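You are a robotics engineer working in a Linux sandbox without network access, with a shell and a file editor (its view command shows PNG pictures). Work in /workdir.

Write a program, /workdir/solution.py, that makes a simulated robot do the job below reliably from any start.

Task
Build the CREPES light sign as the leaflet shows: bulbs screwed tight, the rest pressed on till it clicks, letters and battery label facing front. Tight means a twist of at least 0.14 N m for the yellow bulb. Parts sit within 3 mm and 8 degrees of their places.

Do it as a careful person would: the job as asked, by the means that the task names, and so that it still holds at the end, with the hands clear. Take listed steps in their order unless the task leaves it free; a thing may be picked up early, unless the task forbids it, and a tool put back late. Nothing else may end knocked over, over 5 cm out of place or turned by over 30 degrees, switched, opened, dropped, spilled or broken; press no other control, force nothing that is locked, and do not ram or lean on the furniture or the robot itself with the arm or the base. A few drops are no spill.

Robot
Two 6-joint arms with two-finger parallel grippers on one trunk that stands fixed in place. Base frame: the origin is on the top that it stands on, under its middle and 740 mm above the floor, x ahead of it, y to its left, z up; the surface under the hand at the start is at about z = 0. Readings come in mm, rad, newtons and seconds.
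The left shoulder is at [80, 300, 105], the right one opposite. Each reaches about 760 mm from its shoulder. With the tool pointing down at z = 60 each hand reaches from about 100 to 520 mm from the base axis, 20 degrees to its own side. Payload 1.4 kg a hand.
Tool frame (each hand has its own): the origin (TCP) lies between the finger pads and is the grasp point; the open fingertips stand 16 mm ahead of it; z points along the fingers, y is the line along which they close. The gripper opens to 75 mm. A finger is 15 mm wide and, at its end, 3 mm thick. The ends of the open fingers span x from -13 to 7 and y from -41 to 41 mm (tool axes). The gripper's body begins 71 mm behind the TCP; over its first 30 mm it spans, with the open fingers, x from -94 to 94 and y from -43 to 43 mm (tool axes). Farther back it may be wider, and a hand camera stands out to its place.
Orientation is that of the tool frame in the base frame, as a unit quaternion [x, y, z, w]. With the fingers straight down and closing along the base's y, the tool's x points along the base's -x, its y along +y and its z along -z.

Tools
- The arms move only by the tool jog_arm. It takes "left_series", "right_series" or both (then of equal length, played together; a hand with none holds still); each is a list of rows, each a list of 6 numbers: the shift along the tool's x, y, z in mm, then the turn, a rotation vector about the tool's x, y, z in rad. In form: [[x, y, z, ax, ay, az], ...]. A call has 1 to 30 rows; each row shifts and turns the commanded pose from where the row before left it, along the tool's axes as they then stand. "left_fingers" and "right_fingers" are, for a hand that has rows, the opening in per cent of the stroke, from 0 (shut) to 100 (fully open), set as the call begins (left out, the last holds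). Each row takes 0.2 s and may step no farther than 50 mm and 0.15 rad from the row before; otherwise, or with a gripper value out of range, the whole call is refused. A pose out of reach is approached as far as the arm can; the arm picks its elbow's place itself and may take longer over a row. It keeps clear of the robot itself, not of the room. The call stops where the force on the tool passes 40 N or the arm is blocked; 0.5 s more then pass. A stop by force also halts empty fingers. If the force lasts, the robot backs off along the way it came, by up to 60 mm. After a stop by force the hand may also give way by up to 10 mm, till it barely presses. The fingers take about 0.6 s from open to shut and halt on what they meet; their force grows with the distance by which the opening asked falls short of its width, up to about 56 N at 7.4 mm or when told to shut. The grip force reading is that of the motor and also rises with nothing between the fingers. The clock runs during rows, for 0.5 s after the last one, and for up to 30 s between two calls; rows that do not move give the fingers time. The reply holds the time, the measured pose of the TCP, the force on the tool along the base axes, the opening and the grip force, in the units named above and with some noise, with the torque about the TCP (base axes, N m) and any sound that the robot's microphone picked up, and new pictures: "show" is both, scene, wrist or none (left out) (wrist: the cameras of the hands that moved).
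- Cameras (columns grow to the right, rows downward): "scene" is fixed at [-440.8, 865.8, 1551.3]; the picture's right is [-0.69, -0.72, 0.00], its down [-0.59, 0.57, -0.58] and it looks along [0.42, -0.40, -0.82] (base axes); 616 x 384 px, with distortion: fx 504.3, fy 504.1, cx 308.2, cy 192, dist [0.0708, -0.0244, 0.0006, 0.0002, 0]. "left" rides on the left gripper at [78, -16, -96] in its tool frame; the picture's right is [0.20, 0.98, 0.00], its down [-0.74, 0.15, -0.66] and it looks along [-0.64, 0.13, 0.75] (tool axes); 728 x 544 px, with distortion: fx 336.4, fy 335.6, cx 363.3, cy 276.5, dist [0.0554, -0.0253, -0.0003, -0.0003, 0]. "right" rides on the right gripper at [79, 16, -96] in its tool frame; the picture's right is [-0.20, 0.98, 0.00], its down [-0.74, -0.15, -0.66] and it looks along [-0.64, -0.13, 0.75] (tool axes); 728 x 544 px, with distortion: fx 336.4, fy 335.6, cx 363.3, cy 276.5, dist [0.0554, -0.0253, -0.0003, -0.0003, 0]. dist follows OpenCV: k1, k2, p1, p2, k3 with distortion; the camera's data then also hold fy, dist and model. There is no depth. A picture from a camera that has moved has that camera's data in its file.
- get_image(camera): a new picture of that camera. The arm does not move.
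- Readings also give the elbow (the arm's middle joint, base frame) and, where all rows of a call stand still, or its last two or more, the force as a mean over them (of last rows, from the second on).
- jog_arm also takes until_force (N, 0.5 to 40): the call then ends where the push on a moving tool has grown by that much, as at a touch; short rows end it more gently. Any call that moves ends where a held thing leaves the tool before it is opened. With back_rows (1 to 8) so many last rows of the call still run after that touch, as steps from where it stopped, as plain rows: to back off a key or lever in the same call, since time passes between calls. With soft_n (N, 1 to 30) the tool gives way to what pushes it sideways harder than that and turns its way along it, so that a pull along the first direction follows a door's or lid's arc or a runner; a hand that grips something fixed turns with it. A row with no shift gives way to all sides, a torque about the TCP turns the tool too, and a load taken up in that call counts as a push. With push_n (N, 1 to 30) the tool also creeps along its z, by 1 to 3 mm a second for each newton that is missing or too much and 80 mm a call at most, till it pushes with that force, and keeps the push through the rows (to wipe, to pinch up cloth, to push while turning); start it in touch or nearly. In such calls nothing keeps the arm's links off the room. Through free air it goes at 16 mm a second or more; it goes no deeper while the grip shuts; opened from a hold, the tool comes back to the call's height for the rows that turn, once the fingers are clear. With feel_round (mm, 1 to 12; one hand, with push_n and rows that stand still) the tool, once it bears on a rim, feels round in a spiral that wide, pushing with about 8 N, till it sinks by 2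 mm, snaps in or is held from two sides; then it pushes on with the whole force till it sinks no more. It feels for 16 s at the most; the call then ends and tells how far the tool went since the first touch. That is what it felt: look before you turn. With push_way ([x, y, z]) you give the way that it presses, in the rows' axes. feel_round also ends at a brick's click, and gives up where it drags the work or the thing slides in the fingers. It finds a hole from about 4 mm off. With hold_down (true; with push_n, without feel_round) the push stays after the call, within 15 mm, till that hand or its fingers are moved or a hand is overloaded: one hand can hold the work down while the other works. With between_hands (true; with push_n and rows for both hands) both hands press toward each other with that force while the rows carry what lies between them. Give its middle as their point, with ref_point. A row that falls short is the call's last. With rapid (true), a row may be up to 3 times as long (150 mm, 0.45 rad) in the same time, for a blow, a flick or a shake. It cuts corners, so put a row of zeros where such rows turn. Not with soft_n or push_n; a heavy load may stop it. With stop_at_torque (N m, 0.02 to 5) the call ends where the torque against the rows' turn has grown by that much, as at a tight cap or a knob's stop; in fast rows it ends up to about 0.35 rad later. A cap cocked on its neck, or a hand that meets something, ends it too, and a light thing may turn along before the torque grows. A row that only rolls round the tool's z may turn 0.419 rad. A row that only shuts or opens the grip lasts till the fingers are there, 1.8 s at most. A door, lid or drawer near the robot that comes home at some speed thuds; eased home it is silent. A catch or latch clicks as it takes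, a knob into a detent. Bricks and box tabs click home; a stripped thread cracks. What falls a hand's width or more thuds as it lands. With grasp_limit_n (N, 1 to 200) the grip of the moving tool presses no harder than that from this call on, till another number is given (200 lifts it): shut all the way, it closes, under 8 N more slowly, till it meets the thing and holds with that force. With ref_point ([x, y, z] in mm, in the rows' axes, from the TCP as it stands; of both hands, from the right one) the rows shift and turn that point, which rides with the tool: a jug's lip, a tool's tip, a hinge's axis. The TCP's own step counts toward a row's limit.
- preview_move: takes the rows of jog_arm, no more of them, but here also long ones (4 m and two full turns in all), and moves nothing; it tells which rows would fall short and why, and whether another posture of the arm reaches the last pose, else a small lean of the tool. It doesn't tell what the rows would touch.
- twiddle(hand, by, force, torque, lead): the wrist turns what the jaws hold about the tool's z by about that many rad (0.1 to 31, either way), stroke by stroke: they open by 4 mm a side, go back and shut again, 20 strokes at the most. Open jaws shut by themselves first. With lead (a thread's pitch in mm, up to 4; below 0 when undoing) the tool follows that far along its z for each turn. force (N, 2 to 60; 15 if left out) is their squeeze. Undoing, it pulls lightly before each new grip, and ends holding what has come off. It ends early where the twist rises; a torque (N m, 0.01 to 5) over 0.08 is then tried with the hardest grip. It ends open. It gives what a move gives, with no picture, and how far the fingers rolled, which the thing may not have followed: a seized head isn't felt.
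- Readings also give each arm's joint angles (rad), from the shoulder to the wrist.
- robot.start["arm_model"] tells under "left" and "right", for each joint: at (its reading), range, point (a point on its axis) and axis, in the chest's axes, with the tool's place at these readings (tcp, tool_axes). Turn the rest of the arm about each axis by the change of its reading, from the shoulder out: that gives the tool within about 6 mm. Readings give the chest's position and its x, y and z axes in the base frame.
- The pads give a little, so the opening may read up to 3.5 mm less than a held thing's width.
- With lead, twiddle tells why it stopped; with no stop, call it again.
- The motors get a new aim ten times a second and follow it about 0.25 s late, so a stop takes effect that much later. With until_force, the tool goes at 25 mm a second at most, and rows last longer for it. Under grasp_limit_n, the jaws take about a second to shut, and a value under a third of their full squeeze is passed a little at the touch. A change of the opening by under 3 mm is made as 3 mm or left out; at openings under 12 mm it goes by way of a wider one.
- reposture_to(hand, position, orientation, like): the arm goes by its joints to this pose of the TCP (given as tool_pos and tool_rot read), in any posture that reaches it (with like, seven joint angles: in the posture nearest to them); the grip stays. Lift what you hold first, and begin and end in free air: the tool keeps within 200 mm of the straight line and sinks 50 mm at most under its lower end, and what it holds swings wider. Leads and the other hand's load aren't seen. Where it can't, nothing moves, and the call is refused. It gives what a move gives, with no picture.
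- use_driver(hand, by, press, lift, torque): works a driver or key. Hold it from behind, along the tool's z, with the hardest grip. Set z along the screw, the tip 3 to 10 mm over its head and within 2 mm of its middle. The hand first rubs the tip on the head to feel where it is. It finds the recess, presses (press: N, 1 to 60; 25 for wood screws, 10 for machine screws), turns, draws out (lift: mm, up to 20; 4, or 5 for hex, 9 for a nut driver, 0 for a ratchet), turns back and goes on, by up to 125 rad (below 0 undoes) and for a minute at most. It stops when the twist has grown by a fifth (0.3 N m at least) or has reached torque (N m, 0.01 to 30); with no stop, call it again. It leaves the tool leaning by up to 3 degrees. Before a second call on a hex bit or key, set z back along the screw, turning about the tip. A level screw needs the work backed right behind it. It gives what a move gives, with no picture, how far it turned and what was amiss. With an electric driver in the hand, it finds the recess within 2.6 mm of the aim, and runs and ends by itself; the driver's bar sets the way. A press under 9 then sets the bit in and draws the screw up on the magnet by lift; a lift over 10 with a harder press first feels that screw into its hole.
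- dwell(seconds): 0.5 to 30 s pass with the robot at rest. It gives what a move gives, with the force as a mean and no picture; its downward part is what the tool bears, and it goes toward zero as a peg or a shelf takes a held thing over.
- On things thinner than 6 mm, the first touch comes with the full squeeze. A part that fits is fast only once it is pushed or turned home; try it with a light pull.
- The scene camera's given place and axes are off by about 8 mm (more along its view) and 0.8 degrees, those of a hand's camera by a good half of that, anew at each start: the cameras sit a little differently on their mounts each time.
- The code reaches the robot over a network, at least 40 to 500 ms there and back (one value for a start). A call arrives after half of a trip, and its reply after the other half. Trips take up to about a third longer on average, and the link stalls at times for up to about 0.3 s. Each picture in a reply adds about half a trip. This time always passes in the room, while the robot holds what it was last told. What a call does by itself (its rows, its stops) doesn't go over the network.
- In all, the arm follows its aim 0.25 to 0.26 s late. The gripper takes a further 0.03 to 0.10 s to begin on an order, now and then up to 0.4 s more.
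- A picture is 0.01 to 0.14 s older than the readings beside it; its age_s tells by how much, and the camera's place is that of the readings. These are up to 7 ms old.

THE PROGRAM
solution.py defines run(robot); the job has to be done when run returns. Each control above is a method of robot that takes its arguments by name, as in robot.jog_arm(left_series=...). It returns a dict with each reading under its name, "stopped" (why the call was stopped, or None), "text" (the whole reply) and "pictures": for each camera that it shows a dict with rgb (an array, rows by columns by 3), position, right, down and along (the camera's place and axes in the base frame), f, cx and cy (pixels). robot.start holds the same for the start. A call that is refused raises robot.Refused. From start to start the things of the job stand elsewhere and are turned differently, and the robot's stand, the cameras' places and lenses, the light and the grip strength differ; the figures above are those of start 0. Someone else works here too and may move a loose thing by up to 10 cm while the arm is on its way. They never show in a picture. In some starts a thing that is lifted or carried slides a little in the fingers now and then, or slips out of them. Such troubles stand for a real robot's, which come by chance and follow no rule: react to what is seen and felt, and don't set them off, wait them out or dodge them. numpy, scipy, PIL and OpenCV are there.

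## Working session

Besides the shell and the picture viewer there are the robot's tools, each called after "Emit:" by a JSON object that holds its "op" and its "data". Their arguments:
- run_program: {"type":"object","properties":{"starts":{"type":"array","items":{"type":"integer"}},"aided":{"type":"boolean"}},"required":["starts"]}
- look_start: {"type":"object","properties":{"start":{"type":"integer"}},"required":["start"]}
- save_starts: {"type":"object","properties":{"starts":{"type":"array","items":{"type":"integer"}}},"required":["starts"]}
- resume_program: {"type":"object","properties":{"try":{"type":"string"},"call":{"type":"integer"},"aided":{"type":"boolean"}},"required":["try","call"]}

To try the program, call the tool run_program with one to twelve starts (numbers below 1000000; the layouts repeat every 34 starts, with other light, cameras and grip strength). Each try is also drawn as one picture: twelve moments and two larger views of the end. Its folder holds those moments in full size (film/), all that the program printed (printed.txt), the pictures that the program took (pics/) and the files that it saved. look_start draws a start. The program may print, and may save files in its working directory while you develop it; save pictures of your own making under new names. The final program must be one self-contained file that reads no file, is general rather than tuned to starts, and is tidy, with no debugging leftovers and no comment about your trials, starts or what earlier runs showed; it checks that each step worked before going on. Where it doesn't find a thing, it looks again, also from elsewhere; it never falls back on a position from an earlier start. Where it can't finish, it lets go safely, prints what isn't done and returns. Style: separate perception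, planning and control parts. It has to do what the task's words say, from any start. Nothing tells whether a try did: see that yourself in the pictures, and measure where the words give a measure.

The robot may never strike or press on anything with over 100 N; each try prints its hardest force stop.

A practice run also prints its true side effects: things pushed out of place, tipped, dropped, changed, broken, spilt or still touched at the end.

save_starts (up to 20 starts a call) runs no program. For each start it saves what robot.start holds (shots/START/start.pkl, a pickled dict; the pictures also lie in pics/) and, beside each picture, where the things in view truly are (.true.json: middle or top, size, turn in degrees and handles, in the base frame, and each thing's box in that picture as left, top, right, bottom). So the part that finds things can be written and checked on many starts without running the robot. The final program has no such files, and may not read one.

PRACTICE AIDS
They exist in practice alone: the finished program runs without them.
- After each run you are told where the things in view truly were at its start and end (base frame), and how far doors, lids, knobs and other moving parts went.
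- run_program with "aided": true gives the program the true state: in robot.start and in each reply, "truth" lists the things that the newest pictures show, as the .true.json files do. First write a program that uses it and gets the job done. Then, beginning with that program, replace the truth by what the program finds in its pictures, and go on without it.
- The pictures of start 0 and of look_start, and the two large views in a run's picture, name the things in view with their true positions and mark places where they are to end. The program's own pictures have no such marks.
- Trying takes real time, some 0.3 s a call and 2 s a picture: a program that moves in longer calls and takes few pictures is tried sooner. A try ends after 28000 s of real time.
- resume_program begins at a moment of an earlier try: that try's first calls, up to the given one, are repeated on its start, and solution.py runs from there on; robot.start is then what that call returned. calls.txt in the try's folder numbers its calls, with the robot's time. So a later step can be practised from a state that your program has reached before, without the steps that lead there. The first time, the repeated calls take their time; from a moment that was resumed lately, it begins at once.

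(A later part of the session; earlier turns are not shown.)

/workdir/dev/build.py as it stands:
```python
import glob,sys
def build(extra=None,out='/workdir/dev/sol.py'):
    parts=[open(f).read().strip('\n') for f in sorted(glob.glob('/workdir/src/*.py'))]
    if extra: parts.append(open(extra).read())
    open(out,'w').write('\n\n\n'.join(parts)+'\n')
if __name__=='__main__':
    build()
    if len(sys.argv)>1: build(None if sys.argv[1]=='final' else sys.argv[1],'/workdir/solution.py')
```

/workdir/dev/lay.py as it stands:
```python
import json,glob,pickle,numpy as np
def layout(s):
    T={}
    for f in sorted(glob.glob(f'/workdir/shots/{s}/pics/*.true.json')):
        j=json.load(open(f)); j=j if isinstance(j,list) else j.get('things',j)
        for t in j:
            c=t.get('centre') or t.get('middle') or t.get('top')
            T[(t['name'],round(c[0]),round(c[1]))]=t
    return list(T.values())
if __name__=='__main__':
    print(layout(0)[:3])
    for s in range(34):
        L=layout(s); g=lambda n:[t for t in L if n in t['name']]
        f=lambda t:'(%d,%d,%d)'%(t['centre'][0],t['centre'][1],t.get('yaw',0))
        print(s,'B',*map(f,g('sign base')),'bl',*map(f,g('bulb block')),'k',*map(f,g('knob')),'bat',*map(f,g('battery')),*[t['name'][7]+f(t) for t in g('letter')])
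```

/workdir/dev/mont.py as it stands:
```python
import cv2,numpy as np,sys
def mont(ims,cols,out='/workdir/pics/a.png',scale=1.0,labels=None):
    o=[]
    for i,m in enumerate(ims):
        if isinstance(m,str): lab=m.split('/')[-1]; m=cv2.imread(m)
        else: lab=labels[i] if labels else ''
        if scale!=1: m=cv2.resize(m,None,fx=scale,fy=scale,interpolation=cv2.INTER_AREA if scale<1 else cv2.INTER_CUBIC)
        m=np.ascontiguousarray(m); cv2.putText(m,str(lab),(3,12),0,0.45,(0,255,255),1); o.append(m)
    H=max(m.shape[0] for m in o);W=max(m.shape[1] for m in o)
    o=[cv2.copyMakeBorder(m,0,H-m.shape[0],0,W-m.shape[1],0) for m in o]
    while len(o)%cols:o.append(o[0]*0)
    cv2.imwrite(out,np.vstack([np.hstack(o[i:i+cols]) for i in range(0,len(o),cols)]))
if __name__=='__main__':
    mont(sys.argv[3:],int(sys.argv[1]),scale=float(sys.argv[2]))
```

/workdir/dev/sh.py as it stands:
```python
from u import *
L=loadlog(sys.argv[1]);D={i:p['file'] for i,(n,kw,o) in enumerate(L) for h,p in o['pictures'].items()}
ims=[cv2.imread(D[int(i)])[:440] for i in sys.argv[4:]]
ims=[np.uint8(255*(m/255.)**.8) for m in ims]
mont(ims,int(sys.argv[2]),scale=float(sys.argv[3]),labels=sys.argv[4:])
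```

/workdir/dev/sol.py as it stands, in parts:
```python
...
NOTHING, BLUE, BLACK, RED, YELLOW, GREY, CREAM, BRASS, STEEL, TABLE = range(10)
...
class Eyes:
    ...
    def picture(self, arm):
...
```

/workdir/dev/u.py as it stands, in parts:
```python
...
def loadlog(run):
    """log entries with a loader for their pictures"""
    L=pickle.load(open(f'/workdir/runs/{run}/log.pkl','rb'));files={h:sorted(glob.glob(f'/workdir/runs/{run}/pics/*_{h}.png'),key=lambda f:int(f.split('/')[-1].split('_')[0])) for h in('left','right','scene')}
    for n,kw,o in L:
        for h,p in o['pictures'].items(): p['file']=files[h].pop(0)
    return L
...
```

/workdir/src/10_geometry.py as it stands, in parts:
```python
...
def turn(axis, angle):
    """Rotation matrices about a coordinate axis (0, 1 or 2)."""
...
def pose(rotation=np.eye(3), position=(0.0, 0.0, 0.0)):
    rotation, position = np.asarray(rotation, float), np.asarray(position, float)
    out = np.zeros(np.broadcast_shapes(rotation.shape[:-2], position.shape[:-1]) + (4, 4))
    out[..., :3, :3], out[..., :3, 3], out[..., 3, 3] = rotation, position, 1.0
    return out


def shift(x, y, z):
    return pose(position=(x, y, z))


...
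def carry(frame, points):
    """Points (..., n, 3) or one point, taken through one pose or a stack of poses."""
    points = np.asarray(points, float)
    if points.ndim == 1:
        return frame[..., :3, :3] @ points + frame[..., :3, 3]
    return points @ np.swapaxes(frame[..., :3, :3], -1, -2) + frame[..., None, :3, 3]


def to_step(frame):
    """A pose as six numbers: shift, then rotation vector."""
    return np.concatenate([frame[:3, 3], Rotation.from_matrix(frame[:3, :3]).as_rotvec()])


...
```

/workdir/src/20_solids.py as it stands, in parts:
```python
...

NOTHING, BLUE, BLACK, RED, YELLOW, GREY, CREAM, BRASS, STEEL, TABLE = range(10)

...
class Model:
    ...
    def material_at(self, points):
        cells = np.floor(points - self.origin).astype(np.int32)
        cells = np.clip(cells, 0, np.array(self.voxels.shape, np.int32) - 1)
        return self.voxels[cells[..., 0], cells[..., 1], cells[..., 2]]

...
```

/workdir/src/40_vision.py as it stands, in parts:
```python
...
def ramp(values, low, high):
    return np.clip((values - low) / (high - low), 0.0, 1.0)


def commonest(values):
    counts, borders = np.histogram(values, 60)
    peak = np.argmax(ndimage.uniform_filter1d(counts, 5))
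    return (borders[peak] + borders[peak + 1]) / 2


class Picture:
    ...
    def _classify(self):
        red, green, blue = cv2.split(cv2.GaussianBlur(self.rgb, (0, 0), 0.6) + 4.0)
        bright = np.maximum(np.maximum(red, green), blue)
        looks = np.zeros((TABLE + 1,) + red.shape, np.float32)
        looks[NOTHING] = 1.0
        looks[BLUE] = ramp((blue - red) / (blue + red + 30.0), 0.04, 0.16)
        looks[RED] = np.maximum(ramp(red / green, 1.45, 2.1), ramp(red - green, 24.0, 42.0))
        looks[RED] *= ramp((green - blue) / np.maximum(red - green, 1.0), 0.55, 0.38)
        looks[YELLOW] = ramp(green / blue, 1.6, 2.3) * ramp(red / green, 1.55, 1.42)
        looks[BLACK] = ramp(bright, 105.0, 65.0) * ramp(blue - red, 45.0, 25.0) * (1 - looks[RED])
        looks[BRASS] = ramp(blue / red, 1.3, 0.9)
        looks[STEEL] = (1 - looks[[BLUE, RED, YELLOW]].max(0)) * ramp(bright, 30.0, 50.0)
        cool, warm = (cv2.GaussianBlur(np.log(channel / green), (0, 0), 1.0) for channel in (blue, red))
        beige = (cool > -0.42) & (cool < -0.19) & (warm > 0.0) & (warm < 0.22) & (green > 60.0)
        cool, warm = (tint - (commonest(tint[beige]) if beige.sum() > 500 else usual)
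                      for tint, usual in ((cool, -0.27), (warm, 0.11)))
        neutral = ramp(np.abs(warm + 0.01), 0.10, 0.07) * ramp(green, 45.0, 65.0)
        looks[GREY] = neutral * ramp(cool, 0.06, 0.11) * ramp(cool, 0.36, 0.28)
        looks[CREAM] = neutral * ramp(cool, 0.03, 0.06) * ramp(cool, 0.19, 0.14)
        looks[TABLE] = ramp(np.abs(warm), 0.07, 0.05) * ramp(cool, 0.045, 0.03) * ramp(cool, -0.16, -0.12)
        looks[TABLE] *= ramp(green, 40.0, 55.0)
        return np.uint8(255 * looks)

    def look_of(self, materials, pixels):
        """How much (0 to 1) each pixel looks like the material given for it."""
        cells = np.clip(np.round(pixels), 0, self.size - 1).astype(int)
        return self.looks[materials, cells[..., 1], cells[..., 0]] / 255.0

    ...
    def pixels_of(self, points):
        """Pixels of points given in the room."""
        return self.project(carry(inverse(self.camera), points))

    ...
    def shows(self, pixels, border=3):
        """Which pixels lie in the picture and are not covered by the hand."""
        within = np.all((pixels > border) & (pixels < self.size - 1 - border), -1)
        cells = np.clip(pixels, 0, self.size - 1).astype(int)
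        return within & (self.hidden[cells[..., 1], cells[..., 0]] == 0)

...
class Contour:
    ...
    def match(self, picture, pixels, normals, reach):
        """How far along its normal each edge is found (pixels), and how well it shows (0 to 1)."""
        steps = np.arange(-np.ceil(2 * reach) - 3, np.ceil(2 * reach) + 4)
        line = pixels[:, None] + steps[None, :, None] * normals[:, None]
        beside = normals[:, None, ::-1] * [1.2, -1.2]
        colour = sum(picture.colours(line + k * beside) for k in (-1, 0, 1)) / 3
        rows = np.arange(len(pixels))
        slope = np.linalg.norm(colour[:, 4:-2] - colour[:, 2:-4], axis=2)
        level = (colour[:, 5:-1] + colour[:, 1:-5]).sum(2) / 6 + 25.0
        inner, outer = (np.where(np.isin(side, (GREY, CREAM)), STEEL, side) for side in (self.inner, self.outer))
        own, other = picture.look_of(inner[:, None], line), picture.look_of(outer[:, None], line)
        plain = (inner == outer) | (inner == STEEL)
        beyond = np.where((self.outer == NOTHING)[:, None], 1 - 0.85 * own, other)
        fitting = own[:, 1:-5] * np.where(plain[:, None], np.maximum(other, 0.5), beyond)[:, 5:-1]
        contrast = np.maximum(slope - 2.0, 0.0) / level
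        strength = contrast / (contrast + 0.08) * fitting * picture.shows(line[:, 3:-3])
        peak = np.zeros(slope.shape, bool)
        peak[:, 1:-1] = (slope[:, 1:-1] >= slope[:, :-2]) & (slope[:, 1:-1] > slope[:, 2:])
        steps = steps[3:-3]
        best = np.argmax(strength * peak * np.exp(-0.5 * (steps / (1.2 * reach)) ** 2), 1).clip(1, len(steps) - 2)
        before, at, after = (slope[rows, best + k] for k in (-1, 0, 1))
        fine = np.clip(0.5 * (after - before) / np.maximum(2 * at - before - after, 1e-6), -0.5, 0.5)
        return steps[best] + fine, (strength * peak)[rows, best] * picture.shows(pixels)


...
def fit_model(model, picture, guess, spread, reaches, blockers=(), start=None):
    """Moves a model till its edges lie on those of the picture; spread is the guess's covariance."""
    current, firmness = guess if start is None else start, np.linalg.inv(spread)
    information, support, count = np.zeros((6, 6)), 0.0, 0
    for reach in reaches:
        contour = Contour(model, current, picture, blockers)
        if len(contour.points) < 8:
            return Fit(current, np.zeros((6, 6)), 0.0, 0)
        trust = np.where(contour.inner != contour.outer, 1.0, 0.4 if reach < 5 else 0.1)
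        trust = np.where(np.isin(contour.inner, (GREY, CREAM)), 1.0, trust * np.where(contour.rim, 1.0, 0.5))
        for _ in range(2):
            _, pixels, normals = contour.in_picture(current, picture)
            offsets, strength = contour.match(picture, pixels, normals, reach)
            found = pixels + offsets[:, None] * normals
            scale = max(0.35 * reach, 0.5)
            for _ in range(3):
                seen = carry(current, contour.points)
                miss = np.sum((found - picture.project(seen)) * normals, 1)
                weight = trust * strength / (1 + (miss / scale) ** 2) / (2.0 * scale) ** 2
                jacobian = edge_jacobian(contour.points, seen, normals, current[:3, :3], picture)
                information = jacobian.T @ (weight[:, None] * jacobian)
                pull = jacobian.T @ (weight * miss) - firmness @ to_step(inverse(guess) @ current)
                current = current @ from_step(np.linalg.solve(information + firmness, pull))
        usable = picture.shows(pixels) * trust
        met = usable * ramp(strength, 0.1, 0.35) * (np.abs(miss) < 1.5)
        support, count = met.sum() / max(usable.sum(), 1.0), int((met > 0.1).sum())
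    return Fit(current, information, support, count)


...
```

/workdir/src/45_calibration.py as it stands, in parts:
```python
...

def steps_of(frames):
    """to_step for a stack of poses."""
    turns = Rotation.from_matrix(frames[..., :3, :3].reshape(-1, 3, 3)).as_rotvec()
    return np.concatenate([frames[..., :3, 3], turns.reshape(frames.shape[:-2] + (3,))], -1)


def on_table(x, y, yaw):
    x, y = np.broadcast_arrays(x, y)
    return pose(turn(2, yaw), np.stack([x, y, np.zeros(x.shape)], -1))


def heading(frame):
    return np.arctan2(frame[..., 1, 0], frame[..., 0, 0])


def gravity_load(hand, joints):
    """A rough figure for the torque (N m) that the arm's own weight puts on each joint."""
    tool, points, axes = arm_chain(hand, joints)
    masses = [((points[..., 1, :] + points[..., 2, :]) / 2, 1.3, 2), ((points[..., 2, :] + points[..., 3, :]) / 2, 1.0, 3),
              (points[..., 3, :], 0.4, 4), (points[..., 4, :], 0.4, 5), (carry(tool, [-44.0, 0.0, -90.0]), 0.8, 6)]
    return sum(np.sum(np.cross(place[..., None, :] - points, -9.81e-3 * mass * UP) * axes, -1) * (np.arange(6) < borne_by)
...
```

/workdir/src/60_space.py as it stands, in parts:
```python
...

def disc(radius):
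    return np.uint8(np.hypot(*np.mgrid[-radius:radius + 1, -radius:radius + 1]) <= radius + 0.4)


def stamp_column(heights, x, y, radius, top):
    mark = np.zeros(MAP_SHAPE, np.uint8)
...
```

View /workdir/pics/a.png

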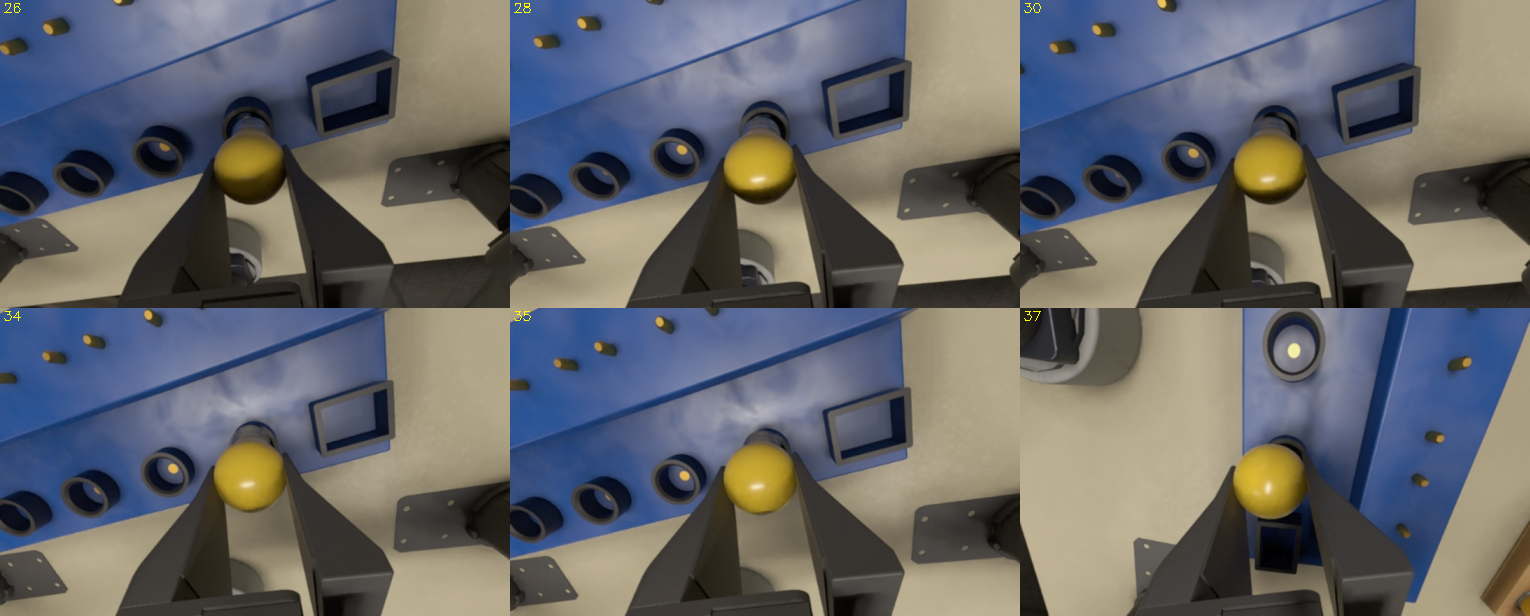

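```bash
cd /workdir
python3 - <<'E'
import sys; sys.path.insert(0,'dev')
from lay import layout
import collections
S=collections.defaultdict(set)
for s in range(34):
    for t in layout(s):
        if not any(w in t['name'] for w in('letter','yellow','battery','knob')): S[t['name']].add(tuple(t['size']))
for k,v in S.items(): print(k,list(v)[:3])
for s in (0,2,14,22,28,5):
    print(s,[(t['name'][:9],t['centre'],t['yaw']) for t in layout(s) if any(w in t['name'] for w in('leaflet','jar','sugar'))])
E
cd dev; python3 - <<'E'
from u import *
L=loadlog('008_start10')
print([(i,list(o['pictures'])) for i,(n,kw,o) in enumerate(L) if o['pictures']][:40])
L=loadlog('007_start29')
print([(i,list(o['pictures'])[0][0]) for i,(n,kw,o) in enumerate(L) if o['pictures']])
E
```

```text
sign base [(420.0, 150.0, 73.0)]
bulb block [(124.0, 124.0, 22.0)]
sugar box [(170.0, 112.0, 54.0)]
leaflet [(420.0, 193.0, 265.0)]
lid [(66.0, 65.0, 26.0)]
coffee jar [(80.0, 80.0, 163.0)]
0 [('sugar box', [707.0, -420.0, 27.0], -95.0), ('leaflet', [672.0, 29.0, 133.0], -88.0)]
2 [('sugar box', [274.0, -514.0, 27.0], -140.0), ('leaflet', [679.0, -30.0, 133.0], -135.0)]
14 [('sugar box', [757.0, -470.0, 27.0], -95.0), ('leaflet', [716.0, 31.0, 133.0], -87.0)]
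22 [('sugar box', [707.0, -470.0, 27.0], -95.0), ('leaflet', [672.0, 6.0, 133.0], -92.0)]
28 [('leaflet', [717.0, 86.0, 133.0], -91.0), ('sugar box', [757.0, -370.0, 27.0], -95.0)]
5 [('leaflet', [658.0, -27.0, 133.0], -89.0)]
[(0, ['scene', 'right', 'left']), (2, ['left']), (3, ['left']), (4, ['left']), (5, ['left']), (7, ['right']), (9, ['right']), (10, ['right']), (11, ['right']), (12, ['right']), (14, ['left']), (15, ['left']), (16, ['left']), (18, ['right']), (19, ['right']), (20, ['right']), (21, ['right']), (22, ['right']), (25, ['right']), (29, ['right']), (34, ['right']), (38, ['right']), (43, ['right']), (45, ['right']), (46, ['right']), (50, ['right']), (52, ['right']), (54, ['left']), (55, ['left']), (59, ['left']), (63, ['left']), (67, ['left']), (71, ['left']), (75, ['left']), (80, ['left']), (82, ['left']), (83, ['left']), (85, ['left']), (87, ['left'])]
[(0, 's'), (2, 'l'), (3, 'l'), (4, 'l'), (6, 'r'), (7, 'r'), (8, 'r'), (9, 'r'), (13, 'r'), (14, 'r'), (15, 'r'), (16, 'r'), (17, 'r'), (18, 'r'), (19, 'r'), (20, 'r'), (21, 'r'), (22, 'r'), (24, 'r'), (26, 'l'), (27, 'l'), (32, 'l'), (36, 'l'), (40, 'l'), (44, 'l'), (49, 'l'), (50, 'l'), (51, 'l'), (52, 'l'), (53, 'l'), (54, 'l'), (55, 'l'), (56, 'l'), (58, 'l'), (59, 'l'), (63, 'l'), (68, 'l'), (73, 'r'), (79, 'r'), (80, 'r'), (81, 'r'), (87, 'r'), (93, 'r')]
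```

```bash
cd /workdir/dev && python3 sh.py 008_start10 4 0.55 3 5 9 12 22 25 29 38 43 46 50 52
```

```text
(no output)
```

View /workdir/pics/a.png

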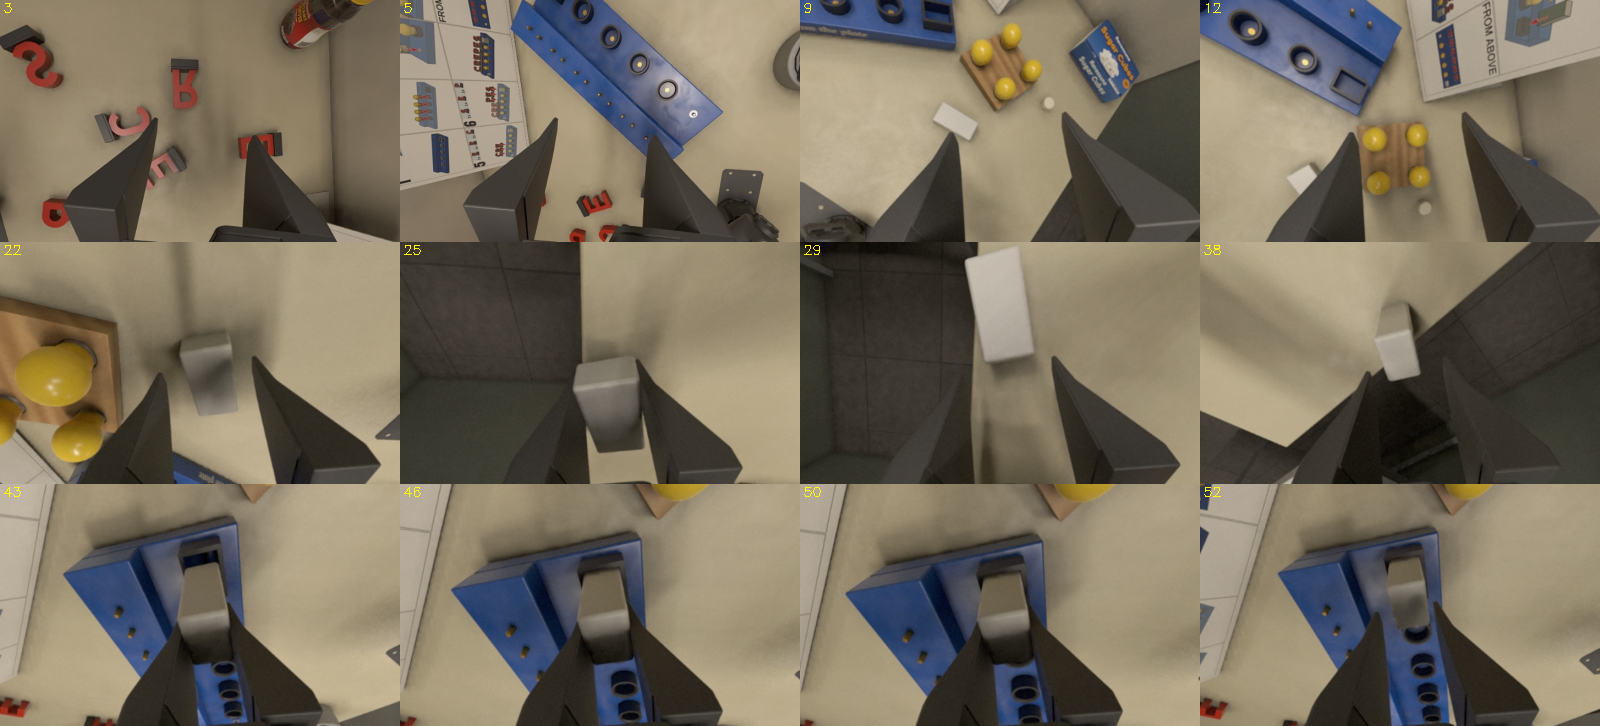

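```bash
cd /workdir && python3 - <<'E'
import re
def sub(f,a,b,n=1):
    s=open(f).read(); assert a in s,(f,a); open(f,'w').write(s.replace(a,b) if n==0 else s.replace(a,b,n))
sub('src/20_solids.py','NOTHING, BLUE, BLACK, RED, YELLOW, GREY, CREAM, BRASS, STEEL, TABLE = range(10)','NOTHING, BLUE, BLACK, RED, YELLOW, GREEN, PALE, BRASS, STEEL, TABLE = range(10)')
sub('src/30_parts.py','CREAM','PALE');sub('src/30_parts.py','GREY','PALE')
sub('src/55_grips.py','CREAM','PALE');sub('src/55_grips.py','GREY','PALE')
sub('src/40_vision.py','''        looks[GREY] = neutral * ramp(cool, 0.06, 0.11) * ramp(cool, 0.36, 0.28)
        looks[CREAM] = neutral * ramp(cool, 0.03, 0.06) * ramp(cool, 0.19, 0.14)
''','''        looks[PALE] = neutral * ramp(cool, 0.03, 0.065) * ramp(cool, 0.36, 0.28)
        looks[GREEN] = ramp(warm, -0.22, -0.34) * ramp(green / blue, 1.0, 1.1) * ramp(green - red, 3.0, 9.0)
''')
sub('src/40_vision.py','np.isin(side, (GREY, CREAM))','side == PALE')
sub('src/40_vision.py','np.isin(contour.inner, (GREY, CREAM))','contour.inner == PALE')
E
cat > src/42_search.py <<'E'
# ----------------------------------------------------------------------------------------------
# Perception: searching a picture for things
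# ----------------------------------------------------------------------------------------------


def level_points(picture, pixels, height):
    """Where the rays of pixels meet a level plane; rays that never do end far away."""
    eye, rays = picture.camera[:3, 3], picture.rays(pixels) @ picture.camera[:3, :3].T
    return eye + rays * (height - eye[2]) / np.minimum(rays[:, 2:], -1e-3)


def patches(picture, mask, height, least_area):
    """The middle and the area (mm, as laid on a level plane) of each patch of a mask, the largest first."""
    count, labels, stats, _ = cv2.connectedComponentsWithStats(np.uint8(mask))
    found = []
    for label in 1 + np.flatnonzero(stats[1:, cv2.CC_STAT_AREA] >= 25):
        border = cv2.findContours(np.uint8(labels == label), cv2.RETR_EXTERNAL, cv2.CHAIN_APPROX_SIMPLE)[0][0]
        moments = cv2.moments(np.float32(level_points(picture, border[:, 0], height)[:, :2]))
        if moments["m00"] > least_area:
            found.append((np.array([moments["m10"], moments["m01"], height * moments["m00"]]) / moments["m00"],
                          moments["m00"]))
    return sorted(found, key=lambda patch: -patch[1])


@dataclass
class Match:
    """A pose, the area (mm2) that speaks for it, that as a share of what shows, and the share that shows."""
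    pose: np.ndarray
    gain: float
    agreement: float
    shown: float


class Overhead:
    """A part of a picture laid flat on a level plane, where drawings of things are slid over it."""

    def __init__(self, picture, colour, taken, centre, half, cell):
        self.eye, self.colour, self.centre, self.cell = picture.camera[:3, 3], colour, centre, cell
        span = cell * np.arange(-int(half / cell), int(half / cell) + 1)
        pixels = picture.pixels_of(centre + np.stack(np.meshgrid(span, span, [0.0], indexing="ij"), -1)[:, :, 0])
        cells = np.clip(pixels, 0, picture.size - 1).astype(int)
        shown = picture.shows(pixels) & (taken[cells[..., 1], cells[..., 0]] == 0)
        self.layers = np.float32(np.stack([shown * picture.look_of(colour, pixels),
                                           shown * picture.look_of(BLACK, pixels), shown], -1))

    def draw(self, skin, materials, frame):
        """The materials that the camera would see, and the cell of the drawing's corner from the centre."""
        points = carry(frame, skin) - self.eye
        flat = self.eye[:2] + points[:, :2] * (self.centre[2] - self.eye[2]) / points[:, 2:] - self.centre[:2]
        cells = np.round(flat / self.cell).astype(int)
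        corner = cells.min(0) - 3
        drawing = np.zeros(cells.max(0) - corner + 4, np.uint8)
        order = np.argsort(-np.sum(points ** 2, 1))
        drawing[tuple((cells - corner)[order].T)] = materials[order]
        return drawing, corner

    def match(self, skin, materials, frame):
        """The best shift of a thing that is posed over the origin."""
        frame = shift(*self.centre[:2], 0) @ frame
        drawing, corner = self.draw(skin, materials, frame)
        if max(drawing.shape) > len(self.layers):
            return Match(frame, -np.inf, 0.0, 0.0)
        own, dark = np.float32(drawing == self.colour), np.float32(drawing == BLACK)
        body = np.uint8(drawing > 0)
        ring = cv2.dilate(body, disc(3)) - cv2.dilate(body, disc(1))
        gains = cv2.matchTemplate(self.layers, np.dstack([2 * own - dark - ring, 2 * dark, -own - dark]), cv2.TM_CCORR)
        row, col = np.unravel_index(gains.argmax(), gains.shape)
        shown = np.sum(self.layers[row:row + len(own), col:col + own.shape[1], 2] * (own + dark))
        moved = (np.array([row, col]) - len(self.layers) // 2 - corner) * self.cell
        return Match(shift(*moved, 0) @ frame, gains[row, col] * self.cell ** 2, gains[row, col] / max(shown, 1.0),
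                     shown / max(np.sum(own + dark), 1.0))

    def best(self, model, skin, rest, yaws):
        """The best match of a model in one rest; only the upper faces of pale things show their colour."""
        materials = model.material_at(skin)
        if self.colour == PALE:
            heights = carry(rest, skin)[:, 2]
            materials = np.where(heights > heights.max() - 2.5, PALE, STEEL)
        return max((self.match(skin, materials, on_table(0, 0, yaw) @ rest) for yaw in yaws), key=lambda match: match.gain)
E
python3 - <<'E'
def sub(f,a,b):
    s=open(f).read(); assert a in s,(f,a); open(f,'w').write(s.replace(a,b,1))
import os; os.chdir('/workdir')
sub('src/60_space.py','''def disc(radius):
    return np.uint8(np.hypot(*np.mgrid[-radius:radius + 1, -radius:radius + 1]) <= radius + 0.4)


''','')
sub('src/40_vision.py','''def commonest''','''def disc(radius):
    return np.uint8(np.hypot(*np.mgrid[-radius:radius + 1, -radius:radius + 1]) <= radius + 0.4)


def commonest''')
sub('src/45_calibration.py','''def steps_of(frames):
    """to_step for a stack of poses."""
    turns = Rotation.from_matrix(frames[..., :3, :3].reshape(-1, 3, 3)).as_rotvec()
    return np.concatenate([frames[..., :3, 3], turns.reshape(frames.shape[:-2] + (3,))], -1)


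def on_table(x, y, yaw):
    x, y = np.broadcast_arrays(x, y)
    return pose(turn(2, yaw), np.stack([x, y, np.zeros(x.shape)], -1))


def heading(frame):
    return np.arctan2(frame[..., 1, 0], frame[..., 0, 0])


''','')
sub('src/10_geometry.py','''def to_step(frame):
    """A pose as six numbers: shift, then rotation vector."""
    return np.concatenate([frame[:3, 3], Rotation.from_matrix(frame[:3, :3]).as_rotvec()])
''','''def on_table(x, y, yaw):
    x, y = np.broadcast_arrays(x, y)
    return pose(turn(2, yaw), np.stack([x, y, np.zeros(x.shape)], -1))


def heading(frame):
    return np.arctan2(frame[..., 1, 0], frame[..., 0, 0])


def to_step(frame):
    """A pose as six numbers: shift, then rotation vector."""
    turns = Rotation.from_matrix(frame[..., :3, :3].reshape(-1, 3, 3)).as_rotvec()
    return np.concatenate([frame[..., :3, 3], turns.reshape(frame.shape[:-2] + (3,))], -1)
''')
E
sed -i 's/steps_of/to_step/g' src/*.py; grep -n "GREY\|CREAM" src/*.py
```

```text
(no output)
```

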